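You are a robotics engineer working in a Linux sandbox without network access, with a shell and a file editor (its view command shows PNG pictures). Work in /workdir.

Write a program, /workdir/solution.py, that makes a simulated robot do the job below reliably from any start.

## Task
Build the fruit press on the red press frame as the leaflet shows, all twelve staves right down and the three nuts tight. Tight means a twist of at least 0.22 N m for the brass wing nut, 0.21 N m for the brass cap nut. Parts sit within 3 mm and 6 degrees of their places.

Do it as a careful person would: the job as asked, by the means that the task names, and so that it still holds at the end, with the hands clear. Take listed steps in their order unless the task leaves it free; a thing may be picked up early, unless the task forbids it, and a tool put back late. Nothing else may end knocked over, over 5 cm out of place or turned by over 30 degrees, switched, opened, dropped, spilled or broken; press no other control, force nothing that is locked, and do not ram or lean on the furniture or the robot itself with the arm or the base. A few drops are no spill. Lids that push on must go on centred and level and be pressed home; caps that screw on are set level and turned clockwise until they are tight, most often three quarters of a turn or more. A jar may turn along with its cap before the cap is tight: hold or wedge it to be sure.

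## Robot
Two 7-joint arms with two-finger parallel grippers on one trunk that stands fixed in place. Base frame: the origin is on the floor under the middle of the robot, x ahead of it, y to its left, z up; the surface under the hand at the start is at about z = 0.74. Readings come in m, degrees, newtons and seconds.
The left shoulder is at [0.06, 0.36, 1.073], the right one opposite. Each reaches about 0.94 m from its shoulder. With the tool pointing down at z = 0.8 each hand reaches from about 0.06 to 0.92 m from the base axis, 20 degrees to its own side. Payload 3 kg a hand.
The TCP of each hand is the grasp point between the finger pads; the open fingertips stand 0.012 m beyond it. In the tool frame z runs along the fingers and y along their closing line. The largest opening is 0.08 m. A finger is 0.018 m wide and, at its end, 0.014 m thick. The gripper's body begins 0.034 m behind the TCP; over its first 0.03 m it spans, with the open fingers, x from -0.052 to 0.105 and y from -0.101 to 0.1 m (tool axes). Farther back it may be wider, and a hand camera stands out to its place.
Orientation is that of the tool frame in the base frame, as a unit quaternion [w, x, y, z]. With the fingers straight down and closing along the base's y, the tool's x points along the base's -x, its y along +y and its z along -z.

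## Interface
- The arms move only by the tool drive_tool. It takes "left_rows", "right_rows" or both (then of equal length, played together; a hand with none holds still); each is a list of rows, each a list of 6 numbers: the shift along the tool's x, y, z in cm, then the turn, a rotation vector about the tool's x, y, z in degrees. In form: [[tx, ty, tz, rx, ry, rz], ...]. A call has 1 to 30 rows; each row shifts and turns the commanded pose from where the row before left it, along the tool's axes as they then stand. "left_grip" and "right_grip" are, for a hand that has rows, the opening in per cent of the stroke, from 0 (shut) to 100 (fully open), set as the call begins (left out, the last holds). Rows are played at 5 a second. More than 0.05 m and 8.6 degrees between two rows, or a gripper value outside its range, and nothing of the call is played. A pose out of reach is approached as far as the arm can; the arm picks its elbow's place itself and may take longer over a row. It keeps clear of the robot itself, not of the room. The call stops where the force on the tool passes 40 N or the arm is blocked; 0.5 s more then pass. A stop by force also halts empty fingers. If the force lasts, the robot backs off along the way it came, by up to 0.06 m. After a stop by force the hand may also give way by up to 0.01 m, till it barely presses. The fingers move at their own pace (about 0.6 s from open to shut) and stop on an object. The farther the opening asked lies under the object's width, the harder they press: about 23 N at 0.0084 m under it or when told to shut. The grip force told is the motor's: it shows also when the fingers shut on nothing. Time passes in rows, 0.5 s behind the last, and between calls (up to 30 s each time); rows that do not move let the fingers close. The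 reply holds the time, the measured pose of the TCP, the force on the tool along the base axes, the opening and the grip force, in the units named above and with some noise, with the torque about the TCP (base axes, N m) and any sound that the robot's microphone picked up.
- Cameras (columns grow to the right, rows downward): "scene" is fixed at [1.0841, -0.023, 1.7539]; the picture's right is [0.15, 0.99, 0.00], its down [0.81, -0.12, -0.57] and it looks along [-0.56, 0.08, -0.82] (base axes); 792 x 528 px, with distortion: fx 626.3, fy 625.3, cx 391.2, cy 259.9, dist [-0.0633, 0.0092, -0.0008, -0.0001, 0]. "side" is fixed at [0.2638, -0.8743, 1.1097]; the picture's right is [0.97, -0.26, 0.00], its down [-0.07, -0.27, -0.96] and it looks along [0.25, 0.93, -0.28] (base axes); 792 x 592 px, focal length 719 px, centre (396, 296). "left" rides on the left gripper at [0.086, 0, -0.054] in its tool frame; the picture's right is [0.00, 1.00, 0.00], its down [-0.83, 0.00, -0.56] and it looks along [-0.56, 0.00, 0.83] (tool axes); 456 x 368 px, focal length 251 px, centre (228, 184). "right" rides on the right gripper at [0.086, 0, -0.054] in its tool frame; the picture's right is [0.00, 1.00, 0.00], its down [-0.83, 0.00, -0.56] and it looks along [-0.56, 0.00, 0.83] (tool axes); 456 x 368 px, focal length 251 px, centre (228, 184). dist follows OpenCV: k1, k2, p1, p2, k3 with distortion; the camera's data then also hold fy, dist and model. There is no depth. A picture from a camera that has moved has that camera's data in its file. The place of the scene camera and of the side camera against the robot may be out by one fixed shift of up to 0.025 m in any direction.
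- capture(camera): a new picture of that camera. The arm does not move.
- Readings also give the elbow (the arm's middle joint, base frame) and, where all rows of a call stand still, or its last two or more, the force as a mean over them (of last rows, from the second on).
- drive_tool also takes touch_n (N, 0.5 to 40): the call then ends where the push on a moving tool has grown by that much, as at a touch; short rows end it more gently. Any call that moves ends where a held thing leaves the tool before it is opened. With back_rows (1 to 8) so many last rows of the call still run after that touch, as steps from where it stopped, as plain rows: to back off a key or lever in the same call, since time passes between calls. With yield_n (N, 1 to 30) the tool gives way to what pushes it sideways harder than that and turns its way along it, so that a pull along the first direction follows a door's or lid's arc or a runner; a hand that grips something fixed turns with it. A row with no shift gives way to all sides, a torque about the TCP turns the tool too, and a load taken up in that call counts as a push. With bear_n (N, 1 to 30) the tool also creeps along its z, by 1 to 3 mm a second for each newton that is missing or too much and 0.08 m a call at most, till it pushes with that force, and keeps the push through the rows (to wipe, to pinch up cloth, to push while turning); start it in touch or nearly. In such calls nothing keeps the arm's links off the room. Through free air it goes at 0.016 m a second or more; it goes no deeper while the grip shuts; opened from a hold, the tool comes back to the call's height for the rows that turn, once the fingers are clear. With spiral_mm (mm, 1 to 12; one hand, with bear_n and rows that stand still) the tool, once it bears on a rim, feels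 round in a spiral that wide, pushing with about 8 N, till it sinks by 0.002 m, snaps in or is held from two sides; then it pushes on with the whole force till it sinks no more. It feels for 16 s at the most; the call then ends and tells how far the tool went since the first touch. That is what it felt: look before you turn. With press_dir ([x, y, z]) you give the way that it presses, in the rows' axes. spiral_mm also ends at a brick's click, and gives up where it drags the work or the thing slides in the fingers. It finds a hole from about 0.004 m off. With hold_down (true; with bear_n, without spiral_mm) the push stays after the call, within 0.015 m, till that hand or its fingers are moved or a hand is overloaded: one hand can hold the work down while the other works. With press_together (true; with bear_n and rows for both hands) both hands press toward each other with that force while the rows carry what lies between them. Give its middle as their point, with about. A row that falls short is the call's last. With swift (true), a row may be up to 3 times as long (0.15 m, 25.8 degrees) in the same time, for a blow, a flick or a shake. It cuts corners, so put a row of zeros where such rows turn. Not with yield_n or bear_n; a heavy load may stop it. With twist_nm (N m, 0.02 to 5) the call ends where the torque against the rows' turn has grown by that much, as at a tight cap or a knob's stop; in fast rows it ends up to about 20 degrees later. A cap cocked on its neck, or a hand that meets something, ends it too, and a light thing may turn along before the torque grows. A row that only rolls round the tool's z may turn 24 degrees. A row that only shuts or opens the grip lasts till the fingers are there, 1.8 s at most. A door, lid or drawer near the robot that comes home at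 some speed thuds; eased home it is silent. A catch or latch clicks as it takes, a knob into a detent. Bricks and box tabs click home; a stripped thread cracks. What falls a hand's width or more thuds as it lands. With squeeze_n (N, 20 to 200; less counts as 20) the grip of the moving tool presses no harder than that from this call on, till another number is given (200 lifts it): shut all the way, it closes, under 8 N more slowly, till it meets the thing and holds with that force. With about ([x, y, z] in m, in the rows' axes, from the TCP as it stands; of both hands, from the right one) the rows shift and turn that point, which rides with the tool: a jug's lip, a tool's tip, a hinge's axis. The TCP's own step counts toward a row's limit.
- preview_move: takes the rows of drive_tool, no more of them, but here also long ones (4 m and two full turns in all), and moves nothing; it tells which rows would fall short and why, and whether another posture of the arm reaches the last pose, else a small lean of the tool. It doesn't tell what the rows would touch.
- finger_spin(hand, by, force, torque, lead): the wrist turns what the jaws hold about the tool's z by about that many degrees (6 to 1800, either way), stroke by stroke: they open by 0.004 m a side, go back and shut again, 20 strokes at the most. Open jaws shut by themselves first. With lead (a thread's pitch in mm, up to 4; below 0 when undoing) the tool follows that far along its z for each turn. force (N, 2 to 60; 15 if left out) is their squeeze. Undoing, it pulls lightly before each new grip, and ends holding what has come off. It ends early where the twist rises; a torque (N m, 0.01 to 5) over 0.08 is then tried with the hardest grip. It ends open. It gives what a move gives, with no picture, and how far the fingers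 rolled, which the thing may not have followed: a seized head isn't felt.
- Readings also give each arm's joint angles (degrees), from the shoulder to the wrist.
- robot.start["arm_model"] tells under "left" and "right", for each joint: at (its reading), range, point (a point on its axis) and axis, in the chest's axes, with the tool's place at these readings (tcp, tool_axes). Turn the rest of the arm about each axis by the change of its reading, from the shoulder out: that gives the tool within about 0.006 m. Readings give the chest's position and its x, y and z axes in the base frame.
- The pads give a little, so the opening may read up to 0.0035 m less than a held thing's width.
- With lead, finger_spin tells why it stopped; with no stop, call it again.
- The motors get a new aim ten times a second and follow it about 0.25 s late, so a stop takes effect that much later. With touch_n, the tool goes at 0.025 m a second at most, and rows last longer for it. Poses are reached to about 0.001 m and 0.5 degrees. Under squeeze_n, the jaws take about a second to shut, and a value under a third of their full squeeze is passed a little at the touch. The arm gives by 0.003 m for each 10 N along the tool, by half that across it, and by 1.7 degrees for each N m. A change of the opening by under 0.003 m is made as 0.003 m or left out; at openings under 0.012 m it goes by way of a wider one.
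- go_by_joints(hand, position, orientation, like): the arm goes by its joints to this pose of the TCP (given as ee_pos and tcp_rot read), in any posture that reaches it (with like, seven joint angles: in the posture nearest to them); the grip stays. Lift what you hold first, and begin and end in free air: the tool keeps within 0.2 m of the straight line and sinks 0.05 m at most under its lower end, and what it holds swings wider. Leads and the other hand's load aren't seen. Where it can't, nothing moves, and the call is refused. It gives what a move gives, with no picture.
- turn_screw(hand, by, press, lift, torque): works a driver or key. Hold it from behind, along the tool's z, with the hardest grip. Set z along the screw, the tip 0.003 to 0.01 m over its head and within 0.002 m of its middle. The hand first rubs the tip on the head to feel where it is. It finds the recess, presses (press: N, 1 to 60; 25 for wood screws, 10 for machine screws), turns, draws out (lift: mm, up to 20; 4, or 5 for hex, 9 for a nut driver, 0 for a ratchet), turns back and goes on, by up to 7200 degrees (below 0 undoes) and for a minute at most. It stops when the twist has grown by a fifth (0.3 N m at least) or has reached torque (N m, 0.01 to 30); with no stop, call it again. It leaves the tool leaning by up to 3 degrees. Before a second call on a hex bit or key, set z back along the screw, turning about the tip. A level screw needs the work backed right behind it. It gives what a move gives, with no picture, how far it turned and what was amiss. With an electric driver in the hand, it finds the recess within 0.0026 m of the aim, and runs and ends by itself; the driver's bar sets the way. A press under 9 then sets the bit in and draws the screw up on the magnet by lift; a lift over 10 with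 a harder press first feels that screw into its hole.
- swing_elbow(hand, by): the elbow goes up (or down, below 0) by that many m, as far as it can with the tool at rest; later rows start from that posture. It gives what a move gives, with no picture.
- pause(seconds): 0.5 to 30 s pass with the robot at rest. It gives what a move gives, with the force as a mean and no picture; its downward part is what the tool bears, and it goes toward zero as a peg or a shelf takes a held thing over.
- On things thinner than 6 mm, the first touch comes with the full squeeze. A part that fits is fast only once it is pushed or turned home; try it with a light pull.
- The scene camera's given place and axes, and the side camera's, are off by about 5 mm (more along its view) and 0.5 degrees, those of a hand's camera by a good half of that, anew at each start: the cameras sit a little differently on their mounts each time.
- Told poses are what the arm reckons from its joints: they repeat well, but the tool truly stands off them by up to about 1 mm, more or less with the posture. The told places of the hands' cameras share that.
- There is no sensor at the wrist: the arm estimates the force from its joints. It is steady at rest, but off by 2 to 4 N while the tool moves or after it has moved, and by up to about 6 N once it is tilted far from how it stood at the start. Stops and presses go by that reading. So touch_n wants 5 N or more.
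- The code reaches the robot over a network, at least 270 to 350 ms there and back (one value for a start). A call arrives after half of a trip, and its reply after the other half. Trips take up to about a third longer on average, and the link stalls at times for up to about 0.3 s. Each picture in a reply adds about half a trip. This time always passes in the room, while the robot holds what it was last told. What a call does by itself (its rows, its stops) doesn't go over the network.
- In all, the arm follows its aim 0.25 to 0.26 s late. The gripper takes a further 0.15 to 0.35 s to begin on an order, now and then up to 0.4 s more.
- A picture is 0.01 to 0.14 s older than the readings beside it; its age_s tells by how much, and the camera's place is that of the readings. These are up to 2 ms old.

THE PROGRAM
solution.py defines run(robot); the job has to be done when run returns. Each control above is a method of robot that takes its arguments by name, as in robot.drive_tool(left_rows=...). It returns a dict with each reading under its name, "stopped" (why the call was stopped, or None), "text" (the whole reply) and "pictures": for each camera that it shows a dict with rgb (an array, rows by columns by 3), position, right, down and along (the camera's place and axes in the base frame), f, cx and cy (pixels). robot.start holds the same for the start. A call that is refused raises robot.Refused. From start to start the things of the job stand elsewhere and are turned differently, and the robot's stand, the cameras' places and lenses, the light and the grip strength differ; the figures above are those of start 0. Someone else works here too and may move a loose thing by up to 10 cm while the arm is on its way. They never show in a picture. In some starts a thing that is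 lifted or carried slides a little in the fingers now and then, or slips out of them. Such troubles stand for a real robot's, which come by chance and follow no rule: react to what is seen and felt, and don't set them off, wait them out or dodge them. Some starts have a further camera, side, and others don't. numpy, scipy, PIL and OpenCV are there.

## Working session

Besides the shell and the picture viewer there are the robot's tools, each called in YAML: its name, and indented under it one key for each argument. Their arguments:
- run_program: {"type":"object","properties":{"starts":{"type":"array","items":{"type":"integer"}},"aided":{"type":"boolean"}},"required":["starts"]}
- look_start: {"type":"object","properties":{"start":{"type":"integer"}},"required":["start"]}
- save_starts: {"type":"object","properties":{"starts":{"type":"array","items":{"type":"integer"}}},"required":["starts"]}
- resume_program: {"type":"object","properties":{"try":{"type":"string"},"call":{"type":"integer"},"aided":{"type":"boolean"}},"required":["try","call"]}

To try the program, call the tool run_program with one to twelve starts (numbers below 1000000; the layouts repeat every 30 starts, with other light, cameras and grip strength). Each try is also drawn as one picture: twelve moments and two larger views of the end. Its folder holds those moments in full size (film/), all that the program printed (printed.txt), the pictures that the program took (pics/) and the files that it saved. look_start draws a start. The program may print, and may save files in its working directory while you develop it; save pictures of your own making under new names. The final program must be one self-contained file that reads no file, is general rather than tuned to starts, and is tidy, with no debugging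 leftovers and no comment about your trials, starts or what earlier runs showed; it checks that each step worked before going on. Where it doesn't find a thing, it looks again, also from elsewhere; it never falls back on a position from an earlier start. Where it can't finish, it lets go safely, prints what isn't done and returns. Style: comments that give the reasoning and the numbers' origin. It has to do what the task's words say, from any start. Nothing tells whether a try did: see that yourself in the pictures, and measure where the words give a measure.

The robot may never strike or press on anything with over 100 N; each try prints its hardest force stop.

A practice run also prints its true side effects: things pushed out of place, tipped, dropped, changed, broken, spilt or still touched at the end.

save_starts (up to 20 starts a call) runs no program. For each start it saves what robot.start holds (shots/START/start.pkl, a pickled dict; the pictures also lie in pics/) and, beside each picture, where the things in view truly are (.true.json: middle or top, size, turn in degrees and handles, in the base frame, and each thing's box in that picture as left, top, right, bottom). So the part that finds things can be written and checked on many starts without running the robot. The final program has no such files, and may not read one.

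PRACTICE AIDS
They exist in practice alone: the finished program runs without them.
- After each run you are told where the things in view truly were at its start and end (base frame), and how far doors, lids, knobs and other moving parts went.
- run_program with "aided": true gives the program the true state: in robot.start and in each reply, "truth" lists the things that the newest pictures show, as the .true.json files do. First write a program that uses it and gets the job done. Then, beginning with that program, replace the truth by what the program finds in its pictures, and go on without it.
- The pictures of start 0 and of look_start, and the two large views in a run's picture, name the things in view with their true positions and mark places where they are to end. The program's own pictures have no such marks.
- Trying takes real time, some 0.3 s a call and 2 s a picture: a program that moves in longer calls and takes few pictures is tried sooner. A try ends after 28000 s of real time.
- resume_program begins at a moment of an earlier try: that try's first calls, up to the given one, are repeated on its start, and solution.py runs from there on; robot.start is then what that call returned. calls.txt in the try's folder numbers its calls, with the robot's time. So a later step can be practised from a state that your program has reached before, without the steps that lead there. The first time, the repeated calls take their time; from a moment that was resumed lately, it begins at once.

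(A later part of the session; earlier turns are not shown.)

```bash
cd /workdir; cat src/c_vision.py
```

```text
# --------------------------------------------------------------------------
# Seeing. Colour tells roughly where a part is; the edges of its model, fitted
# to those of the picture, then give its pose to a fraction of a pixel.
# --------------------------------------------------------------------------

def ramp(value, start, full):
    return np.clip((value - start) / (full - start), 0.0, 1.0)


class View:
    """A picture of a hand's camera, with the tool's pose at that moment."""

    def __init__(self, picture, arm):
        self.arm, self.tool, self.gap = arm, arm.pose.copy(), arm.gap
        self.fingers = finger_shape(round(arm.gap, 4))
        self.image = cv2.GaussianBlur(picture["rgb"].astype(np.float32), (0, 0), 0.6)
        # Pixel centres lie half a pixel off the corner-based cx and cy.
        self.lens = np.array([[picture["f"], 0, picture["cx"] - 0.5],
                              [0, picture["f"], picture["cy"] - 0.5], [0, 0, 1]])

    @property
    def camera(self):
        return self.tool @ self.arm.mount

    def pixels(self, points):
        """Where points of the camera's frame fall in the picture."""
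        return points[..., :2] / np.maximum(points[..., 2:], 0.005) * self.lens[0, 0] + self.lens[:2, 2]

    def shows(self, points):
        rows, columns = self.image.shape[:2]
        spots = self.pixels(points)
        return (points[:, 2] > 0.02) & (spots > 4).all(axis=1) & (spots < (columns - 5, rows - 5)).all(axis=1)

    def blockers(self, things):
        """The fingers and the things, as shapes with poses in the camera's frame."""
        return [(self.fingers, inv(self.arm.mount))] + [
            (thing.shape, inv(self.camera) @ thing.pose) for thing in things]

    def open_to(self, points, blockers):
        """Which points of the camera's frame the picture shows unhidden."""
        seen = self.shows(points)
        for shape, pose in blockers:
            if seen.any():
                local = inv(pose)
                seen[seen] = ~shape.hides(apply(local, points[seen]), place_of(local))
        return seen

    def share(self, thing, others):
        """The share of a thing that is in the picture and that nothing else hides."""
        return self.open_to(apply(inv(self.camera), thing.skin), self.blockers(others)).mean()

    def edges(self, shape, pose, blockers):
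        """The visible edge points of a shape at a pose in the camera's frame,
        with their edges' directions."""
        points, tangents = shape.edges_from(place_of(inv(pose)))
        seen = self.open_to(apply(pose, points), [(shape, pose), *blockers])
        return points[seen], tangents[seen]

    def across(self, points, tangents):
        """Pixels of edge points of the camera's frame, and the normals there."""
        spots = self.pixels(points)
        along = self.pixels(points + tangents * 1e-4) - spots
        along /= np.linalg.norm(along, axis=-1, keepdims=True) + 1e-12
        return spots, along[..., ::-1] * (1, -1)

    def search(self, spots, normals, reach):
        """Along each normal: the offset of the best step in colour, and its size."""
        offsets = np.arange(-reach - 1, reach + 1.01, 0.5)
        line = spots[:, None] + offsets[:, None] * normals[:, None]
        along = (normals[:, ::-1] * (1, -1))[:, None]
        profile = sum(cv2.remap(self.image, (line + k * along).astype(np.float32), None,
                                cv2.INTER_CUBIC, borderMode=cv2.BORDER_REPLICATE)
                      for k in (-1, 0, 1)) / 3
        slope = np.linalg.norm(profile[:, 2:] - profile[:, :-2], axis=2)
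        before, here, after = slope[:, :-2], slope[:, 1:-1], slope[:, 2:]
        peak = (here >= before) & (here > after) & (here > 3.0)
        offset = offsets[2:-2] + peak * 0.25 * (before - after) / np.minimum(before - 2 * here + after, -1e-6)
        merit = peak * np.sqrt(here) * np.exp(-0.5 * (offset / (0.6 * reach)) ** 2)
        best = np.arange(len(spots)), merit.argmax(axis=1)
        return offset[best], here[best] * peak[best]

    def grain(self):
        """The direction of the colour steps at each pixel, as a doubled angle so
        that dark-to-light and light-to-dark agree. Steps under 5 levels fade."""
        right, down = (cv2.Sobel(self.image, cv2.CV_32F, *order) / 8 for order in ((1, 0), (0, 1)))
        xx, yy, xy = (product.sum(axis=2) for product in (right * right, down * down, right * down))
        return cv2.GaussianBlur(np.dstack([xx - yy, 2 * xy]) / (xx + yy + 25.0)[..., None], (0, 0), 0.8)

    def scan(self, shape, pose, offsets, blockers):
        """How well a shape's edges agree with the picture's when it is moved by
        each of the offsets, all in the camera's frame: a sum, and of how many."""
        points, tangents = self.edges(shape, pose, blockers)
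        if len(points) == 0:
            return np.zeros(len(offsets)), 0
        keep = slice(None, None, len(points) // 160 + 1)
        points, tangents = apply(pose, points[keep]), tangents[keep] @ pose[:3, :3].T
        nx, ny = self.across(points, tangents)[1].T
        found = cv2.remap(self.grain, self.pixels(points + offsets[:, None]).astype(np.float32), None,
                          cv2.INTER_LINEAR)
        return found[..., 0] @ (nx * nx - ny * ny) + found[..., 1] @ (2 * nx * ny), len(points)

    def cover(self, blockers, margin=3):
        """A mask of the pixels that these shapes take up."""
        mask = np.zeros(self.image.shape[:2], np.uint8)
        for shape, pose in blockers:
            for _, _, corners in shape.solids:
                corners = apply(pose, corners)
                if corners[:, 2].max() > 0.02:
                    spots = np.round(self.pixels(corners)).astype(np.int32)
                    cv2.fillConvexPoly(mask, cv2.convexHull(spots), 1)
        return cv2.dilate(mask, np.ones((margin, margin), np.uint8)) > 0

    def tints(self):
        """How much each pixel looks like each material, from 0 to 1. Exposure and
        cast differ, so the colours are taken against the grey table's: as log
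        ratios the paint is 0.7 redder, brass 0.7 and beech 0.3 yellower, steel
        0.5 lighter and the black parts 0.6 or more darker."""
        logs = np.log(self.image + 6.0)
        logs = np.dstack([logs.mean(axis=2), logs[..., 0] - logs[..., 1], logs[..., 1] - logs[..., 2]])
        plain = (np.abs(logs[..., 1:]) < 0.2).all(axis=2) & ~self.cover(self.blockers([]))
        light, red, yellow = np.moveaxis(logs - np.median(logs[plain | ~plain.any()], axis=0), 2, 0)
        paint, brass = ramp(red, 0.35, 0.55), ramp(yellow, 0.42, 0.58)
        unyellow = 1 - ramp(yellow, 0.14, 0.26)
        return {"red": paint, "brass": brass * (1 - paint) * ramp(red, 0.0, 0.08),
                "wood": ramp(yellow, 0.12, 0.22) * (1 - brass) * (1 - paint),
                "black": ramp(-light - np.maximum(red, 0), 0.15, 0.5) * unyellow,
                "white": ramp(light, 0.1, 0.35) * (1 - ramp(red, 0.12, 0.25)) * unyellow}

    def render(self, blockers, colours, window=np.s_[:, :]):
        """The depth of the shapes at each pixel of a window, and for each of the colours
        whether the shapes could show it there."""
        rows, columns = np.indices(self.image.shape[:2], np.float32)[(..., *window)]
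        rays = np.dstack([columns, rows, np.ones_like(rows)]) @ np.float32(np.linalg.inv(self.lens).T)
        depth, shown = np.full(rows.shape, 2.0, np.float32), np.zeros((*rows.shape, len(colours)), np.uint8)
        for shape, pose in blockers:
            for (normals, offsets, corners), colour in zip(shape.solids, shape.colours):
                corners = apply(pose, corners)
                spots, ahead = self.pixels(corners) - (columns[0, 0], rows[0, 0]), corners[:, 2] > 0.01
                (left, top), (right, bottom) = np.maximum([spots.min(axis=0), spots.max(axis=0) + 2], 0).astype(int)
                box = np.s_[top:bottom, left:right] if ahead.all() else np.s_[:, :]
                if ahead.any() and depth[box].size:
                    normals = normals @ pose[:3, :3].T
                    rate = np.moveaxis(rays[box] @ np.float32(normals.T) + 1e-9, 2, 0)
                    far = np.float32(offsets + normals @ pose[:3, 3])[:, None, None] / rate
                    enter = np.where(rate < 0, far, 0).max(axis=0)
                    hit = (enter < np.where(rate > 0, far, 2).min(axis=0)) & (enter < depth[box])
                    depth[box][hit], shown[box][hit] = enter[hit], [other in colour for other in colours]
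        return depth, shown

    def clues(self, shape, others, window=np.s_[:, :]):
        """For each pixel: the depth of the other things, how much it has one of a shape's
        colours, and how much of that the other things, 2 pixels wider, don't account for."""
        colours = sorted({colour.split()[0] for colour in shape.colours})
        depth, shown = self.render(self.blockers(others), colours, window)
        tints = np.dstack([self.tints[colour][window] for colour in colours])
        shown = cv2.dilate(shown, np.ones((5, 5), np.uint8)).reshape(tints.shape)
        return depth, tints.max(axis=2), (tints * (1 - shown)).max(axis=2)

    def overlap(self, thing, others):
        """How well the pixels of a thing's colour, on it and round it, make up its outline:
        those that do, and all that count. Where the others have that colour too, few do."""
        own = self.blockers([thing])[1:]
        around = cv2.dilate(self.cover(own, 1).astype(np.uint8), np.ones((9, 9), np.uint8))
        if not around.any():
            return np.zeros(2)
        window = ndimage.find_objects(around)[0]
        depth, tint, new = self.clues(thing.shape, others, window)
        own = self.render(own, [], window)[0] < np.minimum(depth + 2 * MM, 1.9)
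        return np.array([new[own].sum(), (new * around[window]).sum() + (1 - 0.9 * tint - 0.1 * new)[own].sum()])

    def from_above(self, image, corner, step, size):
        """An image of this view, resampled over a level grid of the base frame."""
        pose = inv(self.camera)
        plane = self.lens @ np.column_stack([pose[:3, 0] * step, pose[:3, 1] * step, apply(pose, corner)])
        return cv2.warpPerspective(image, plane, size, flags=cv2.WARP_INVERSE_MAP | cv2.INTER_LINEAR)


class Fit:
    """Fits models' edges to pictures.

    sights: (view, shape, pose_of, blockers) each, where pose_of(x) is the
    shape's pose in the camera's frame. spreads: how far each number of x (mm or
    degrees) may be expected off 0. reaches: the search's width in each round."""

    def __init__(self, sights, spreads, reaches=(5, 3, 2, 1.5)):
        self.x = np.zeros(len(spreads))
        prior = np.diag(1.0 / np.asarray(spreads, float) ** 2)
        self.doubt, self.match, self.count = np.asarray(spreads, float), 0.0, 0
        for reach in reaches:
            parts = [self.measure(*sight, reach) for sight in sights]
            parts = [part for part in parts if part is not None]
            if not parts:
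                return
            miss, slopes, trust = (np.concatenate(column) for column in zip(*parts))
            step = np.zeros(len(self.x))
            for _ in range(8):
                # Cauchy weights; an edge point is good to about half a pixel.
                weight = 4 * trust / (1 + ((miss - slopes @ step) / (0.25 * reach)) ** 2)
                normal = (slopes.T * weight) @ slopes + prior
                step = np.linalg.solve(normal, (slopes.T * weight) @ miss - prior @ self.x)
            self.x = self.x + step
        self.doubt = np.sqrt(np.diag(np.linalg.inv(normal)))
        self.match = float(np.mean(trust / (1 + ((miss - slopes @ step) / 0.7) ** 4)))
        self.count = len(miss)

    def measure(self, view, shape, pose_of, blockers, reach):
        pose = pose_of(self.x)
        points, tangents = view.edges(shape, pose, blockers)
        if len(points) == 0:
            return None
        points = apply(pose, points)
        spots, normals = view.across(points, tangents @ pose[:3, :3].T)
        miss, size = view.search(spots, normals, reach)
        # How each point's pixel goes along its normal as the point moves.
        pull = np.column_stack([normals, -np.sum(normals * points[:, :2], axis=1) / points[:, 2]])
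        pull *= view.lens[0, 0] / points[:, 2:]
        back = inv(pose)
        changes = np.array([pose_of(self.x + 1e-3 * basis) @ back - np.eye(4) for basis in np.eye(len(self.x))])
        lever = pull[:, :, None] * np.column_stack([points, np.ones(len(points))])[:, None]
        slopes = lever.reshape(-1, 12) @ changes[:, :3].reshape(-1, 12).T / 1e-3
        return miss, slopes, np.minimum(size / 12.0, 1.0)


def lattice(*reaches, step):
    """Offsets out to the given reach along each axis."""
    axes = [np.arange(-round(reach / step), round(reach / step) + 1) * step for reach in reaches]
    return np.stack(np.meshgrid(*axes, indexing="ij"), axis=-1).reshape(-1, len(axes))


def calibrate_on_pads(view):
    """Finds where a camera sits on its hand from the open fingers' pads."""
    pads, pose = pad_shape(view.gap), inv(NOMINAL_MOUNT)
    offsets = lattice(7 * MM, 7 * MM, 15 * MM, step=0.6 * MM)
    rough = NOMINAL_MOUNT @ shift(*-offsets[view.scan(pads, pose, offsets, [])[0].argmax()])
    fit = Fit([(view, pads, lambda x: inv(rough @ at_mm(*x)), [])], [2.0] * 3, (3, 2, 1.5))
    view.arm.mount = rough @ at_mm(*fit.x)
    return fit.match


def ring(radius, z, count=12, start=0.0):
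    return np.column_stack([polygon(radius, count, start), np.full(count, z)])


def spread_out(xs, ys, z):
    return np.array([(x, y, z) for x in xs for y in ys], float)


@dataclasses.dataclass
class Looks:
    """How to spot a kind of part: points (mm) that have its colour and points
    just outside it, the steps of the search, and the ways it may rest. Each
    rest is a pose on the table and the turn after which it looks the same."""
    colour: str
    inside: np.ndarray
    outside: np.ndarray
    step: float
    yaws: range
    rests: tuple
    yaw_step: float = 4.0


UPRIGHT = np.eye(4)
# On its side a wing nut rests on its hub, and can roll 17 degrees onto either wing.
WING_NUT_LYING = at_mm(y=12.0, z=HUB_RADIUS) @ turn(X * 90)
STAVE_LYING = at_mm(x=-STAVE_LENGTH / 2, z=5.0) @ turn(Y * 90)
STAVE_ON_EDGE = at_mm(z=8.0) @ STAVE_LYING @ turn(Z * 90)
CROSS = np.vstack([ring(radius, 10, 4) for radius in (10, 25, 38, 50)])
LOOKS = {
    "frame": Looks("red", np.vstack([ring(50, 45, 6), ring(98, 55)]), ring(116, 55, 12, 15), 5, range(1),
                   ((UPRIGHT, 360),), 2.0),
    "leaflet": Looks("white", np.vstack([spread_out([0.58 * z], range(-195, 196, 65), z) for z in (15, 70)]),
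                     np.vstack([spread_out([-15], range(-195, 196, 65), 0),
                                *(spread_out([0.58 * z], both(235), z) for z in (10, 40, 70))]),
                     8, range(-20, 21, 4), ((UPRIGHT, 360),), 1.0),
    "cage": Looks("black", np.vstack([ring(66, 82), ring(66, 8)]),
                  np.vstack([ring(95, 88), ring(90, 0), ring(20, 44, 4)]), 6, range(1), ((UPRIGHT, 180),), 2.5),
    "head": Looks("red", spread_out(range(-132, 133, 24), both(7), BAR_TOP),
                  np.vstack([spread_out((-120, -60, 60, 120), both(27), BAR_TOP),
                             spread_out(both(152), (-7, 0, 7), BAR_TOP)]), 5, range(0, 180, 4), ((UPRIGHT, 180),), 1.0),
    "stave": Looks("wood", spread_out(range(-52, 53, 13), both(7), 10),
                   np.vstack([spread_out((-45, 0, 45), both(24), 5), spread_out(both(70), both(7), 5)]),
                   4, range(0, 180, 8), ((STAVE_LYING, 180), (STAVE_ON_EDGE, 180)), 2.0),
    "collar": Looks("white", ring(8, 8), np.vstack([ring(18, 4, 8), ring(0, 8, 3)]), 2, range(1), ((UPRIGHT, 1),)),
    "wing nut": Looks("brass", np.vstack([ring(6, 12, 6), ring(12, 12, 8)]), ring(30, 8, 8), 3, range(1),
                      (*((WING_NUT_LYING @ turn(Z * roll), 360) for roll in (0, -17, 17)), (UPRIGHT, 180)), 10.0),
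    "handle": Looks("black", CROSS, np.vstack([ring(radius, 6, 4, 45) for radius in (35, 50)] + [ring(72, 6, 4)]),
                    3, range(0, 90, 7), ((UPRIGHT, 90),), 2.0),
    "cap nut": Looks("brass", np.vstack([ring(4, 22, 4), ring(10, 20, 8)]), ring(24, 12, 8), 3, range(1),
                     ((UPRIGHT, 36),), 9.0),
}


def spot_by_colour(kind, views, others, middle, reach, count):
    """The likeliest places of a part within reach of middle, as upright poses."""
    looks = LOOKS[kind]
    step = looks.step * MM
    corner, cells = middle - (reach, reach, 0), int(2 * reach / step) + 1
    rim = int(np.hypot(*looks.outside[:, :2].T).max() / looks.step) + 2
    tints = [(view.tints[looks.colour] * ~view.cover(view.blockers(others))).astype(np.float32) for view in views]

    @functools.cache
    def level(z):
        return sum(view.from_above(tint, corner + (-rim * step, -rim * step, z), step, (cells + 2 * rim,) * 2)
                   for view, tint in zip(views, tints))

    def share(points):
        starts = np.round(points[:, :2] / step).astype(int) + rim
        return sum(level(z)[y:y + cells, x:x + cells] for (x, y), z in zip(starts, points[:, 2])) / len(points)

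    scores = np.array([share(apply(turn(Z * yaw), looks.inside * MM)) - share(apply(turn(Z * yaw), looks.outside * MM))
                       for yaw in looks.yaws])
    best = scores.max(axis=0)
    peaks = np.argwhere((best == ndimage.maximum_filter(best, 9)) & (best > 0.15))
    peaks = sorted(peaks, key=lambda cell: -best[tuple(cell)])[:count]
    return [flat(*(corner + (column * step, line * step, 0)), looks.yaws[scores[:, line, column].argmax()])
            for line, column in peaks]


LEVEL, FREE = (5, 5, 0.3, 0.1, 0.1, 6), (5, 5, 5, 8, 8, 8)


def refine(thing, views, others, spreads):
    """Fits a thing's pose to pictures; the spreads are along and about the base's axes."""
    start, middle = thing.pose, shift(*thing.middle)

    def pose_of(x):
        return middle @ nudge(x) @ inv(middle) @ start

    fit = Fit([(view, thing.shape, lambda x, back=inv(view.camera): back @ pose_of(x), view.blockers(others))
               for view in views], spreads, (3, 2, 1.5))
    thing.pose, thing.edges = pose_of(fit.x), fit.match * fit.count / (fit.count + 10)


def by_its_lugs(cage, views, others):
    """But for its lugs the cage looks much the same every 30 degrees, and upside down.
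    Gives the pose in which their edges agree clearly best with the pictures."""
    poses = [pose @ turn(Z * yaw) for pose in (cage.pose, cage.upended()) for yaw in range(0, 180, 30)]
    offsets, scores = lattice(MM, MM, 0, step=MM), []
    for pose in poses:
        hiding = [*others, Thing("cage", pose)]
        scans = [view.scan(SHAPES["lugs"], inv(view.camera) @ pose, offsets, view.blockers(hiding)) for view in views]
        scores.append(sum(total.max() for total, _ in scans) / (sum(count for _, count in scans) + 30))
    return poses[np.argmax(scores)] if max(scores) > scores[0] + 0.08 else cage.pose


def sighting(kind, pose, views, others, spreads=LEVEL):
    """A part fitted to pictures from a pose near by, rated from 0 to 1 by its edges and its colour."""
    thing = Thing(kind, pose)
    refine(thing, views, others, spreads)
    if kind == "cage":
        thing.pose = by_its_lugs(thing, views, others)
        refine(thing, views, others, spreads)
    shared, joined = sum(view.overlap(thing, others) for view in views)
    thing.colour = shared / (joined + 1)
    return thing


def match_edges(kind, views, others, poses, reach, keep=3):
    """Tries poses, each shifted level by up to reach, and fits the best few. Gives
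    the best as a Thing, rated from 0 to 1 by its edges and by its colour."""
    nearest = min(norm(place_of(view.camera) - place_of(poses[0])) for view in views)
    level = lattice(reach, reach, 0, step=max(nearest / views[0].lens[0, 0], reach / 12))
    blockers = [view.blockers(others) for view in views]
    tried = []
    for pose in poses:
        scans = [view.scan(SHAPES[kind], inv(view.camera) @ pose, level @ view.camera[:3, :3], hide)
                 for view, hide in zip(views, blockers)]
        score = sum(total for total, _ in scans) / (sum(count for _, count in scans) + 10)
        tried.append((score.max(), shift(*level[score.argmax()]) @ pose))
    found = []
    scores = [-1.0] + [score for score, _ in tried] + [-1.0]
    peaks = [item for item, before, after in zip(tried, scores, scores[2:]) if item[0] >= max(before, after)]
    for _, pose in sorted(peaks, key=lambda item: -item[0])[:keep]:
        found.append(sighting(kind, pose, views, others))
    return max(found, key=lambda thing: thing.rating)


def best_views(thing, views, others):
    return sorted(views, key=lambda view: -view.share(thing, others) / norm(place_of(view.camera) - thing.middle))[:3]


def recognise(thing, views, others, reach=0.01):
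    """A thing as the pictures show it, within reach and 8 degrees of its pose."""
    middle = shift(*thing.middle)
    poses = [middle @ turn(Z * yaw) @ inv(middle) @ thing.pose @ turn(Z * roll)
             for roll in ((0, -17, 17) if thing.on_its_side else (0,)) for yaw in (-8, -4, 0, 4, 8)]
    return match_edges(thing.kind, best_views(thing, views, others), others, poses, reach, 2)


def find(kind, views, others, middle, reach, count=3):
    """Candidates for a part lying on the table round middle, the best first."""
    looks, found = LOOKS[kind], []
    for spot in spot_by_colour(kind, views, others, middle, reach, count):
        showing = best_views(Thing(kind, spot), views, others)
        poses = []
        for rest, period in looks.rests:
            span = period if len(looks.yaws) == 1 else 2 * looks.yaws.step
            poses += [spot @ turn(Z * yaw) @ rest for yaw in np.arange(-span / 2, span / 2, looks.yaw_step)]
        found.append(match_edges(kind, showing, others, poses, (looks.step + 5) * MM, 6 if kind == "cage" else 3))
    return sorted(found, key=lambda thing: -thing.rating)


class Swarm:
    """Many guesses at the pose of a part that may lie anyhow. Each keeps the best of a
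    few random steps, first by colour alone, then by the edges too; the worst die out."""

    def __init__(self, kind, views, others, table):
        self.shape, self.views, self.table = SHAPES[kind], views, table
        self.dice = np.random.default_rng(0)
        self.centre = self.shape.filling().mean(axis=0)
        self.filling = np.float32(self.shape.filling() - self.centre)
        self.maps = []
        for view in views:
            depth, tint, new = view.clues(self.shape, others)
            self.maps.append(np.dstack([depth, new + tint - 1, view.grain]).astype(np.float32))
        self.turns, self.places = np.zeros((0, 3, 3)), np.zeros((0, 3))

    def read(self, points, turns, places):
        """For each view: the points of each guess in the camera's frame, the turns that take
        them there, whether they are in the picture, and the map's values where they show."""
        for view, clues in zip(self.views, self.maps):
            back = inv(view.camera)
            into = np.float32(back[:3, :3] @ turns).transpose(0, 2, 1)
            local = points @ into + np.float32(apply(back, places))[:, None]
            found = cv2.remap(clues, view.pixels(local).astype(np.float32), None, cv2.INTER_LINEAR)
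            yield local, into, found[..., 0] > 0, found[..., 1:] * (local[..., 2:] < found[..., :1] + 2 * MM)

    def score(self, turns, places, by_edges):
        """The unexplained colour that each guess covers, less the other colours, as a mean over
        the views and two blank ones. A low guess is likelier, but none can be in the table."""
        total, count, slim = 0.0, 2.0, np.linalg.inv(np.cov(self.filling.T))
        for local, into, inside, found in self.read(self.filling, turns, places):
            sight = np.einsum("nij,nj->ni", into, local[:, 0] / np.linalg.norm(local[:, 0], axis=1, keepdims=True))
            outline = np.sqrt(3 * np.sum(sight @ slim * sight, axis=1) / np.trace(slim))
            total, count = total + outline * found[..., 0].mean(axis=1), count + inside.mean(axis=1)
        keep = slice(None, None, len(self.shape.points) // 120 + 1)
        points, tangents = np.float32(self.shape.points[keep] - self.centre), np.float32(self.shape.tangents[keep])
        for local, into, _, found in self.read(points, turns, places) if by_edges else ():
            along = tangents @ into
            x, y = (along[..., k] * local[..., 2] - local[..., k] * along[..., 2] for k in (0, 1))
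            total += 2 * np.mean((found[..., 1] * (y * y - x * x) - found[..., 2] * 2 * x * y) / (x * x + y * y + 1e-12), axis=1)
        heights = places[:, 2] - self.table
        sunk = np.maximum(0, -heights - (turns[:, 2] @ points.T).min(axis=1))
        return total / count - heights - sunk / (30 * MM)

    def seed(self, middle, reach):
        """Guesses round the points, on the rays of unexplained pixels, that the views agree on best."""
        points = [middle]
        for view, clues in zip(self.views, self.maps):
            spots = np.argwhere(clues[..., 1] > 0.3)[:, ::-1]
            if len(spots):
                spots = self.dice.choice(spots, 30000 // len(self.views))
                rays = np.column_stack([spots, np.ones(len(spots))]) @ (view.camera[:3, :3] @ np.linalg.inv(view.lens)).T
                heights = self.table + 0.26 * self.dice.random(len(spots)) ** 2
                points.append(place_of(view.camera) + rays * ((heights - view.camera[2, 3]) / rays[:, 2])[:, None])
        points = np.vstack(points)
        points = points[np.linalg.norm((points - middle)[:, :2], axis=1) < reach]
        readings = list(self.read(np.zeros((1, 3), np.float32), np.tile(np.eye(3), (len(points), 1, 1)), points))
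        scores = sum(found[:, 0, 0] for *_, found in readings) / (2 + sum(inside[:, 0] for _, _, inside, _ in readings))
        # One point from each 4 mm cell, so that a large patch doesn't crowd out the rest.
        points = points[np.argsort(-scores)][:max(1, np.sum(scores > 0.15))]
        points = points[np.sort(np.unique(np.round(points / (4 * MM)), axis=0, return_index=True)[1])][:3000]
        self.turns = Rotation.from_quat(self.dice.normal(size=(20000, 4))).as_matrix()
        anchors = self.dice.choice(self.filling, len(self.turns))
        self.places = self.dice.choice(points, len(self.turns)) - np.einsum("nij,nj->ni", self.turns, anchors)

    def climb(self, count, steps, by_edges):
        """Keeps the best count guesses, and tries each size of step (mm, at the part's rim) six times."""
        scores = self.score(self.turns, self.places, by_edges)
        best = np.argsort(-scores)[:count]
        turns, places, scores = self.turns[best], self.places[best], scores[best]
        radii = np.sqrt(np.sum(self.filling ** 2) / len(self.filling) - np.mean(self.filling ** 2, axis=0))
        for step in np.repeat(steps, 6) * MM:
            noise = self.dice.normal(size=(2, count, 3)) * step * (self.dice.random((2, count, 3)) < 0.5)
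            new_turns = turns @ Rotation.from_rotvec(noise[0] / radii).as_matrix()
            new_places = places + np.einsum("nij,nj->ni", turns, noise[1])
            new_scores = self.score(new_turns, new_places, by_edges)
            better = new_scores > scores
            turns[better], places[better], scores[better] = new_turns[better], new_places[better], new_scores[better]
        best = np.argsort(-scores)
        self.turns, self.places = turns[best], places[best]

    def leaders(self, count):
        """The best few poses that differ."""
        poses = []
        for matrix, place in zip(self.turns, self.places):
            pose = from_axes(*matrix.T, place) @ shift(*-self.centre)
            if all(norm(rotvec_of(inv(other) @ pose)) > 10 or norm(place_of(other) - place_of(pose)) > 0.005 for other in poses):
                poses.append(pose)
        return poses[:count]


def locate(kind, views, others, middle, reach):
    """The likeliest pose of a part that may lie anyhow within reach of middle, which is on the table."""
    swarm = Swarm(kind, views, others, middle[2])
    swarm.seed(middle, reach)
    size = np.sqrt(np.mean(swarm.filling ** 2)) / (10 * MM)
    swarm.climb(1500, np.array([5, 4, 3]) * size, False)
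    swarm.climb(600, np.array([3, 2, 1.5, 1]) * size, False)
    swarm.climb(400, (3, 2, 1.5, 1), True)
    swarm.climb(100, (2, 1.5, 1, 0.7, 0.5), True)
    poses = swarm.leaders(5)
    if kind == "cap nut":   # its outline is much the same either way up
        poses += [Thing(kind, pose).upended() for pose in poses]
    return max((sighting(kind, pose, best_views(Thing(kind, pose), views, others), others, FREE) for pose in poses),
               key=lambda thing: thing.rating)
```

```bash
cd /workdir; cat src/d_arm.py src/e_bench.py
```

```text
# --------------------------------------------------------------------------
# The arms.
# --------------------------------------------------------------------------

FINGERS_DOWN = turn(Y * 180)
# The hand camera's place on the tool by the data sheet; calibration corrects it.
NOMINAL_MOUNT = from_axes(Y, (-0.8268, 0, -0.5625), (-0.5625, 0, 0.8268), (0.086, 0, -0.054))
STROKE = 0.08
STILL = [0.0] * 6
REACH = 0.77    # from the shoulder, level, with the fingers down and room to rise
TOUCH = 10      # N: the force reading wanders by up to 4 N while the arm moves


class Trouble(Exception):
    """A step did not work out."""


class Stuck(Trouble):
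    """There is no way to go on with a part as things stand."""


def hand_pose(position, yaw=0.0, pitch=0.0):
    """Fingers down. At yaw 0 the camera is on the robot's side of them; a
    pitch below 0 raises it until, at -34, it looks straight down."""
    return shift(*position) @ turn(Z * yaw) @ turn(Y * -pitch) @ FINGERS_DOWN


def lifted(pose, height):
    return shift(z=height) @ pose


def between(start, end, step, degrees=8.0, extra_turns=0):
    """Poses along a straight line, start left out. The turn is split into a
    lean and a roll about the tool's z, so the roll can go the long way round."""
    change = inv(start) @ end
    axis = np.cross(Z, change[:3, 2])
    lean = unit(axis) * tilt_of(change) if norm(axis) > 1e-9 else np.zeros(3)
    roll = yaw_of(turn(-lean) @ change) + 360 * extra_turns
    travel = place_of(end) - place_of(start)
    count = max(1, int(np.ceil(max(norm(travel) / step, np.hypot(norm(lean), roll) / degrees))))
    return [shift(*(travel * share)) @ start @ turn(lean * share) @ turn(Z * roll * share)
            for share in np.arange(1, count + 1) / count]


class Arm:
    def __init__(self, robot, side):
        self.robot, self.side = robot, side
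        self.sign = 1 if side == "left" else -1
        model = robot.start["arm_model"][side]
        chest = from_axes(*robot.start["chest axes"], robot.start["chest position"])
        self.zero = np.array(model["at"])
        self.limits = np.array(model["range"])
        self.pivots = apply(chest, model["point"])
        self.axes = np.array(model["axis"]) @ chest[:3, :3].T
        self.axes /= np.linalg.norm(self.axes, axis=1, keepdims=True)
        self.zero_pose = chest @ from_axes(*model["tool_axes"], model["tcp"])
        self.roll_sign = np.sign(self.axes[6] @ self.zero_pose[:3, 2])
        self.skin = hand_skin(self.sign)
        self.mount = NOMINAL_MOUNT
        self.load = None            # the Thing in the fingers
        self.hold = np.eye(4)       # its pose in the tool's frame
        self.held_gap = 0.0         # the opening with which it was taken
        self.read(robot.start)

    def read(self, reply):
        w, x, y, z = reply[self.side + "_tcp_rot"]
        self.pose = shift(*reply[self.side + "_ee_pos"])
        self.pose[:3, :3] = Rotation.from_quat([x, y, z, w]).as_matrix()
        self.joints = np.array(reply[self.side + "_joint angles"])
        self.gap = reply[self.side + "_finger_gap"]
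        self.force = np.array(reply[self.side + "_force"])
        self.torque = np.array(reply[self.side + "_ft_torque"])
        self.stopped = reply["stopped"]
        self.reply = reply
        if self.load:
            self.load.pose = self.pose @ self.hold

    # ---- kinematics, to foresee reach, joint ends and the links' whereabouts

    def forward(self, joints):
        """The tool's pose and each joint's point and axis."""
        turns = Rotation.from_rotvec(self.axes * (joints - self.zero)[:, None], degrees=True)
        rotation, origin = np.eye(3), np.zeros(3)
        pivots, axes = np.zeros((7, 3)), np.zeros((7, 3))
        for k, matrix in enumerate(turns.as_matrix()):
            pivots[k], axes[k] = rotation @ self.pivots[k] + origin, rotation @ self.axes[k]
            rotation = rotation @ matrix
            origin = pivots[k] - rotation @ self.pivots[k]
        moved = shift(*origin)
        moved[:3, :3] = rotation
        return moved @ self.zero_pose, pivots, axes

    def solve(self, goal, joints, rounds=6, tidy=0.0):
        """Joint angles near the given ones that reach goal, or None. With
        tidy the elbow is also drawn toward the upright plane of the arm."""
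        for _ in range(rounds):
            pose, pivots, axes = self.forward(joints)
            error = np.r_[place_of(goal) - place_of(pose), 0.3 * np.radians(rotvec_of(goal @ inv(pose)))]
            if norm(error) < 0.0005 and tidy * abs(joints[2]) < 0.5:
                break
            jacobian = np.vstack([np.cross(axes, place_of(pose) - pivots).T, 0.3 * axes.T])
            inverse = jacobian.T @ np.linalg.inv(jacobian @ jacobian.T + 1e-4 * np.eye(6))
            wish = -tidy * joints * (np.arange(7) == 2)
            step = np.degrees(inverse @ error) + wish - inverse @ jacobian @ wish
            joints = joints + step * min(1.0, 25.0 / max(np.abs(step).max(), 1e-9))
        return joints if norm(error) < 0.002 else None

    def stretch(self, place):
        return norm((place - self.pivots[0])[:2])

    def slack(self, joints):
        """Degrees to the nearest joint end. An all but straight elbow counts as one."""
        if joints is None:
            return -1.0
        return float(min((joints - self.limits[:, 0]).min(), (self.limits[:, 1] - joints).min() + 2,
                         joints[3] - 36.0))

    def natural(self, pose):
        """The elbow-up joint angles for a pose, the wrist's roll nearest its
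        middle; None if there are none with 6 degrees to spare."""
        out = place_of(pose) - self.pivots[0]
        guess = np.array([-self.sign * np.degrees(np.arctan2(out[1], out[0])), 15, 0, 120, 0, 50, 0.0])
        start = self.forward(guess)[0]
        for waypoint in between(start, pose, 0.15, 30.0):
            guess = self.solve(waypoint, guess, 8, 0.5)
            if guess is None:
                return None
        middle = self.limits[6].mean()
        guess[6] = middle + wrap(guess[6] - middle)
        return guess if self.slack(guess) > 6.0 else None

    def balls(self, pose, joints, gap, loaded=True):
        """Hand, fingers, wrist, forearm and load as points with radii."""
        _, pivots, axes = self.forward(joints)
        wrist, elbow = pivots[5], pivots[3]
        # The forearm holds the wrist from the right, with a dome on that side.
        dome = -0.06 * np.sign(self.axes[5, 1]) * axes[5]
        links = np.array([apply(pose, Z * -0.2), apply(pose, Z * -0.25), (apply(pose, Z * -0.21) + wrist) / 2,
                          wrist, wrist + dome, wrist + dome + 0.25 * (elbow - wrist),
                          wrist + 0.6 * (elbow - wrist), elbow])
        skin = [self.skin, finger_skin(round(gap, 3))]
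        if self.load and loaded:
            skin.append(apply(self.hold, shape_skin(self.load.shape)))
        skin = apply(pose, np.vstack(skin))
        return np.vstack([skin, links]), np.r_[np.zeros(len(skin)), 0.048, 0.048, 0.052, 0.054, 0.054, 0.06, 0.07, 0.08]

    # ---- motion

    def drive(self, rows, opening=None, **options):
        """Plays rows, 30 to a call; tells whether they ran to their end."""
        if opening is not None:
            options[self.side + "_grip"] = float(np.clip(100 * opening / STROKE, 0, 100))
        options = {name: value for name, value in options.items() if value is not None}
        for first in range(0, len(rows), 30):
            part = [[float(value) for value in row] for row in rows[first:first + 30]]
            try:
                self.read(self.robot.drive_tool(**{self.side + "_rows": part}, **options))
            except self.robot.Refused as refusal:
                raise Trouble(f"a move was refused: {refusal}") from refusal
            if self.load and self.gap < self.held_gap / 3:
                lost, self.load = self.load, None
                lost.state = "lost"
                raise Trouble(f"the {lost.kind} slipped out of the {self.side} hand")
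            if self.stopped:
                return False
        return True

    def follow(self, poses, opening=None, rest=2, **options):
        """Moves through poses, then rests: the arm is 0.25 s behind its aim."""
        steps = [inv(a) @ b for a, b in zip([self.pose] + poses, poses)]
        rows = [[*(place_of(step) * 100), *rotvec_of(step)] for step in steps]
        return self.drive(rows + [STILL] * rest, opening, **options)

    def slide(self, vector, step=0.01, opening=None, rest=2, **options):
        """Shifts the commanded pose by a vector of the base frame."""
        count = max(1, int(np.ceil(norm(vector) / step)))
        row = [*(self.pose[:3, :3].T @ vector * 100 / count), 0, 0, 0]
        return self.drive([row] * count + [STILL] * rest, opening, **options)

    def roll_room(self, way=1):
        """How far the wrist can still roll clockwise, seen from above (or, with -1, back)."""
        return abs(self.limits[6, int(way * self.roll_sign > 0)] - self.joints[6]) - 14.0

    def roll(self, degrees, step=20.0, rest=2, **options):
        """Rolls about the fingers' axis, and tells how far it really went."""
        count = max(1, int(np.ceil(abs(degrees) / step)))
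        pose, wrist = self.pose, self.joints[6]
        self.drive([[0, 0, 0, 0, 0, degrees / count]] * count + [STILL] * rest, **options)
        rough = self.roll_sign * (self.joints[6] - wrist)
        return rough + wrap(yaw_of(inv(pose) @ self.pose) - rough)

    def set_grip(self, opening, **options):
        """The fingers need up to 0.75 s to start and 0.6 s to travel."""
        self.drive([STILL] * 5, opening, **options)

    def viewpoint(self, target, distance, yaw, pitch):
        """The hand's pose with target in the middle of its picture. The yaw counts from the arm's own side."""
        pose = hand_pose((0, 0, 0), self.sign * yaw, pitch)
        return shift(*(target - apply(pose @ self.mount, Z * distance))) @ pose

    def look(self):
        picture = self.robot.capture(camera=self.side)["pictures"][self.side]
        return View(picture, self)


# --------------------------------------------------------------------------
# The bench: what stands where, and how a hand gets about among it.
# --------------------------------------------------------------------------

TABLE = 0.74
# A part that is really there rates 0.55 to 0.9, and mere clutter under 0.4.
RATING_FOUND = 0.48
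REVERSIBLE = ("stave", "collar", "handle")      # these are the same either way up
# Large parts first: once known, they can't be taken for small ones.
LOOSE_PARTS = ("head", "cage", "handle", "cap nut", "wing nut", "wing nut", "collar", "collar")


class Bench:
    def __init__(self, robot):
        self.robot = robot
        self.arms = [Arm(robot, "left"), Arm(robot, "right")]
        self.things = [Thing("pedestal", shift(0.06, arm.sign * 0.36, 1.073), "fixed") for arm in self.arms]
        self.frame = None
        self.table = TABLE
        self.active = None

    def others(self, *left_out):
        """The things whose places are known, but for these."""
        return [thing for thing in self.things if thing not in left_out and thing.state != "lost"]

    def all_of(self, kind, state=None):
        return [thing for thing in self.things if thing.kind == kind and state in (None, thing.state)]

    def arm_at(self, place):
        """The arm on whose side a place lies."""
        return self.arms[int(place[1] < 0)]

    # ---- getting about

    def route(self, arm, goal, gap):
        """Poses up, across and down to goal, or None. The way across is the lowest
        one that stays 15 mm off everything, which covers the arm's lag. A long
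        way also clears the tallest loose part, wherever that may stand by now."""
        target = arm.natural(goal)
        if target is None:
            return None
        things, step = self.others(arm.load), 0.03 if arm.load else 0.042
        lowest = min(arm.pose[2, 3], goal[2, 3])
        if norm((place_of(goal) - place_of(arm.pose))[:2]) > 0.12:
            hanging = arm.pose[2, 3] - arm.balls(arm.pose, arm.joints, gap)[0][:, 2].min()
            lowest = max(lowest, self.table + SPINDLE_TOP * MM + 0.015 + hanging)
        for height in lowest + np.arange(0.0, 0.4, 0.02):
            up, over = (lifted(pose, max(0.0, height - pose[2, 3])) for pose in (arm.pose, goal))
            start = joints = arm.solve(up, arm.joints, 12)
            for pose in between(up, over, 0.1, 20.0):
                joints = None if joints is None else arm.solve(pose, joints, 8)
            if joints is None:
                continue
            # Of the ways round, take the one that the wrist's last joint has room for.
            turns, joints = round(arm.roll_sign * (target[6] - joints[6]) / 360), start
            for pose in between(up, over, 0.02, 8.0, turns):
                joints = arm.solve(pose, joints)
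                if arm.slack(joints) < 0 or clearance(*arm.balls(pose, joints, gap), things, 0.015) < 0.015:
                    break
            else:
                # A row at rest at each corner keeps the lagging arm from cutting it.
                rise = between(arm.pose, up, step) + [up] if height > arm.pose[2, 3] + MM else []
                sink = [over] + between(over, goal, 0.025) if height > goal[2, 3] + MM else []
                return rise + between(up, over, step, 8.0, turns) + sink
        return None

    def travel(self, arm, goal, opening=None):
        """Takes a hand through free air to goal; the other one makes room first."""
        if self.active is not arm:
            self.park(self.arms[arm is self.arms[0]])
            self.active = arm
        self.fly(arm, goal, opening)

    def fly(self, arm, goal, opening=None):
        poses = self.route(arm, goal, max(arm.gap, opening or 0.0))
        if poses is None:
            raise Trouble(f"the {arm.side} hand has no free way")
        if not arm.follow(poses, opening):
            raise Trouble(f"the {arm.side} hand was stopped on its way: {arm.stopped}")
        miss = inv(goal) @ arm.pose
        if norm(place_of(miss)) > 0.008 or norm(rotvec_of(miss)) > 3.0:
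            raise Trouble(f"the {arm.side} hand fell short of its goal")

    def park(self, arm):
        rest = hand_pose((0.42, arm.sign * 0.58, self.table + 0.41))
        if norm(place_of(rest) - place_of(arm.pose)) > 0.02:
            self.fly(arm, rest)

    # ---- looking

    def look_at(self, arm, target, distance, yaw, pitch):
        """A picture with target in its middle, or None if the hand can't get there."""
        pose = arm.viewpoint(target, distance, yaw, pitch)
        joints = arm.natural(pose)
        if joints is None:
            return None
        points, radii = arm.balls(pose, joints, STROKE)
        if (min(clearance(points, radii, self.others()), (points[:, 2] - radii).min() - self.table) < 0.02
                or self.route(arm, pose, STROKE) is None):
            return None
        self.travel(arm, pose, STROKE)
        return arm.look()

    def look_closely(self, thing):
        """Up to four pictures of a thing, from different sides where little hides it."""
        distance, others, points = 0.2 + norm(np.ptp(thing.shape.bounds(), axis=0)), self.others(thing), thing.skin
        near, stances, views = self.arm_at(thing.middle), [], []
        for arm, yaw, pitch, further in itertools.product(self.arms, range(-180, 180, 30), (-25, 0, 20), (0, 0.1)):
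            eye = place_of(arm.viewpoint(thing.middle, distance + further, yaw, pitch) @ arm.mount)
            hidden = np.any([other.shape.hides(apply(inv(other.pose), points), apply(inv(other.pose), eye))
                             for other in others], axis=0)
            stances.append((hidden.mean() + 0.4 * (arm is not near) + 2 * further + abs(yaw + 45) / 900 + abs(pitch) / 200,
                            unit(eye - thing.middle), (arm, thing.middle, distance + further, yaw, pitch)))
        sides = []
        for price, side, stance in sorted(stances, key=lambda item: item[0]):
            if len(views) < 4 and price < 1.1 and all(side @ other < 0.8 for other in sides):
                view = self.look_at(*stance)
                views, sides = views + [view] * bool(view), sides + [side] * bool(view)
        return views

    def look_round(self, arm):
        """Pictures of the arm's own side of the table, then of the frame from round
        about: seen from several sides, it shows how the camera sits on the hand."""
        views = [self.look_at(arm, apply(self.frame.pose, (x, arm.sign * y, 0.02)), *stance)
                 for x, y, *stance in ((0, 0.4, 0.45, 0, -25), (-0.05, 0, 0.42, 0, -25),
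                                       (0, 0, 0.42, -45, 0), (0, 0, 0.42, -100, -5))]
        return [view for view in views if view]

    def survey(self):
        """Finds the frame, calibrates both hand cameras on it and finds all parts."""
        self.things, self.frame, views = self.all_of("pedestal"), None, []
        for arm in self.arms:
            views += [self.first_look(arm), *self.look_round(arm)]
        self.calibrate(views)
        middle = place_of(self.frame.pose)
        for leaflet in find("leaflet", views, self.others(), middle + 0.3 * X, 0.25, 1):
            if leaflet.rating > RATING_FOUND:
                self.things.append(Thing("leaflet", leaflet.pose, "fixed"))
        for kind in LOOSE_PARTS:
            found = find(kind, views, self.others(), middle, 0.75, 1 if kind in ("head", "cage") else 3)
            say('survey', kind, [(np.round((thing.middle - middle)[:2] / MM), round(float(thing.rating), 2)) for thing in found], found and found[0].upright)  #DEV
            self.things.append(Thing(kind, self.frame.pose, "lost"))
            if found and found[0].rating > RATING_FOUND:
                self.adopt(self.things[-1], found[0])
        for thing in self.things:
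            if thing.state == "lost":
                self.search(thing, views)

    def first_look(self, arm):
        for y in (0.1, -0.1, 0.3):
            view = self.look_at(arm, np.array([0.5, arm.sign * y, TABLE]), 0.52, 0, -25)
            if view is None or calibrate_on_pads(view) < 0.55:
                continue
            if self.frame is None:
                found = find("frame", [view], self.things, np.array([0.55, 0, TABLE]), 0.45, 1)
                if not found or found[0].edges < 0.55:
                    continue
                self.add_frame(found[0].pose, view)
            return view
        raise Trouble("the press frame was not found")

    def add_frame(self, pose, view):
        """The frame looks much the same from behind; the racks, which stand nearer
        to its spout's end, tell its front."""
        def racks(frame):
            return [Thing("rack", frame @ at_mm(RACK_X, side * RACK_Y), "fixed") for side in (1, -1)]

        def rating(frame):
            return sum(sighting("rack", rack.pose, [view], [Thing("frame", frame)]).rating for rack in racks(frame))

        self.frame = Thing("frame", max(pose, pose @ turn(Z * 180), key=rating), "fixed")
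        say('front', round(rating(self.frame.pose), 2), round(rating(self.frame.pose @ turn(Z * 180)), 2), round(yaw_of(self.frame.pose)))  #DEV
        self.things.append(self.frame)
        for rack in racks(self.frame.pose):
            self.things += [rack, *(Thing("stave", rack.pose @ at_mm((k - 2.5) * RACK_PITCH, 0, RACK_FLOOR))
                                    for k in range(6))]

    def calibrate(self, views):
        """One fit of both mounts and of the frame with its racks. Each picture may
        also be off by itself, as the told poses are."""
        rig = [thing for thing in self.things if thing.kind in ("frame", "rack", "stave")]
        for reaches in ((5, 3), (3, 2, 1.5)):
            mounts, frame = [arm.mount for arm in self.arms], self.frame.pose

            def mount(x, view):
                k = self.arms.index(view.arm)
                return mounts[k] @ nudge(x[6 * k:6 * k + 6])

            def move(x):
                return frame @ nudge([*x[12:15], 0, 0, x[15]]) @ inv(frame)

            def seen(x, k, thing):
                camera = at_mm(*x[16 + 3 * k:19 + 3 * k]) @ views[k].tool @ mount(x, views[k])
                return inv(camera) @ move(x) @ thing.pose

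            sights = [(view, thing.shape, functools.partial(seen, k=k, thing=thing), view.blockers(self.others(thing)))
                      for k, view in enumerate(views) for thing in rig if thing.kind != "stave"]
            sights += [(view, pad_shape(view.gap), lambda x, view=view: inv(mount(x, view)), [])
                       for view in {view.arm: view for view in views[::-1]}.values()]
            fit = Fit(sights, [2, 2, 2, 0.5, 0.5, 0.5] * 2 + [5, 5, 3, 1] + [0.4] * 3 * len(views), reaches)
            for view in {view.arm: view for view in views}.values():
                view.arm.mount = mount(fit.x, view)
            for thing in rig:
                thing.pose = move(fit.x) @ thing.pose
        self.table = self.frame.pose[2, 3]
        say('calibrated', place_of(self.frame.pose) / MM, round(yaw_of(self.frame.pose), 2), round(fit.match, 2), len(views))  #DEV
        if fit.match < 0.55:
            raise Trouble("the cameras could not be calibrated on the frame")

    def adopt(self, thing, seen):
        """Takes a sighting's pose for a thing's."""
        thing.pose, thing.state = seen.pose, "loose"
        if thing.kind in REVERSIBLE and tilt_of(thing.pose) > 90:
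            thing.pose = thing.upended()
        if thing.on_its_side:       # the fingers level its wings as they shut
            thing.pose = thing.pose @ turn(Z * -np.degrees(np.arctan2(*thing.pose[2, :2])))

    def spot(self, thing, views, reach):
        """Updates a loose thing's pose if the pictures show it where it was, or on
        the table within reach of that; tells whether they do."""
        others = self.others(thing)
        seen = [recognise(thing, views, others)]
        # A poor match may be only a part of the thing, or a nut that lies otherwise.
        if reach and (seen[0].rating < 0.65 or thing.kind == "wing nut"):
            seen += find(thing.kind, views, others, np.array([*thing.middle[:2], self.table]), reach, 2)
        best = max(seen, key=lambda candidate: candidate.rating)
        say('spot', thing.kind, [f'{c.edges:.2f}/{c.colour:.2f}' for c in seen], mmdeg(inv(thing.pose) @ best.pose))  #DEV
        if min(best.rating, best.edges) < RATING_FOUND:
            return False
        self.adopt(thing, best)
        return True

    def guess(self, kind, views, others, place, reach):
        """The best sighting of a part within reach of a place. One that rests on the
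        table in a usual way is preferred, as the fit then had less freedom."""
        place = np.array([*place[:2], self.table])
        anyhow = locate(kind, views, [*others, Thing("surround", self.frame.pose)], place, reach)
        return max([anyhow, *find(kind, views, others, place, reach, 2)],
                   key=lambda seen: seen.rating - 0.03 * (seen is anyhow))

    def search(self, thing, views=()):
        """Finds a thing that is not where it was, however it lies: in the pictures at
        hand, round its last place, all over the table, then low in under the tray."""
        thing.state, last, middle = "lost", np.array([*thing.middle[:2], self.table]), place_of(self.frame.pose)
        if views and self.follow_up(thing, views, middle, 0.8):
            return
        high, low = ((0.42, 0, -25), (0.45, -50, 0), (0.42, -110, -15)), ((0.38, 0, 25), (0.38, -60, 25), (0.38, -120, 25))
        rounds = [(last, high)] + [(middle + (x, y, 0), high) for y in (0.15, 0.5, -0.15, -0.5) for x in (-0.12, 0.18)]
        rounds += [(middle + (0, y, 0), low) for y in (0.02, -0.02) if thing.kind not in ("cage", "head")]
        for place, stances in rounds:
            arm = self.arms[int(place[1] < middle[1])] if stances is low else self.arm_at(place)
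            views = [view for stance in stances if (view := self.look_at(arm, place, *stance))]
            if views and self.follow_up(thing, views, place, 0.35):
                return
        raise Stuck(f"the {thing.kind} was not found")

    def follow_up(self, thing, views, place, reach):
        """Looks closely at the best few sightings of a lost thing, till one proves right."""
        others, wrong = self.others(thing), []
        for _ in range(3):
            rough = self.guess(thing.kind, views, others + wrong, place, reach)
            say('guess', thing.kind, (rough.middle - place_of(self.frame.pose)) / MM, f'tilt {tilt_of(rough.pose):.0f} {rough.edges:.2f}/{rough.colour:.2f}')  #DEV
            if rough.rating < 0.33:
                break
            self.adopt(thing, rough)
            try:
                close = self.look_closely(thing) + best_views(thing, views, others)[:1]
            finally:
                thing.state = "lost"
            seen = self.guess(thing.kind, close, others, rough.middle, 0.04 + norm(np.ptp(thing.shape.bounds(), axis=0)) / 2)
            say('close', len(close), (seen.middle - place_of(self.frame.pose)) / MM, f'tilt {tilt_of(seen.pose):.0f} {seen.edges:.2f}/{seen.colour:.2f}')  #DEV
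            if min(seen.rating, seen.edges) > RATING_FOUND:
                self.adopt(thing, seen)
                return True
            wrong.append(rough)
        return False

    def review(self):
        """Checks where all loose things are, as one may have fallen or been knocked or moved."""
        views = [view for arm in self.arms for view in self.look_round(arm)]
        for thing in self.things:
            if (thing.state == "loose" and sum(view.share(thing, self.others(thing)) for view in views) > 0.6
                    and not self.spot(thing, views, 0)):
                thing.state = "lost"
        for thing in sorted(self.things, key=lambda thing: -np.ptp(thing.shape.bounds())):
            if thing.state == "lost":
                with contextlib.suppress(Stuck):
                    self.search(thing, views)
```

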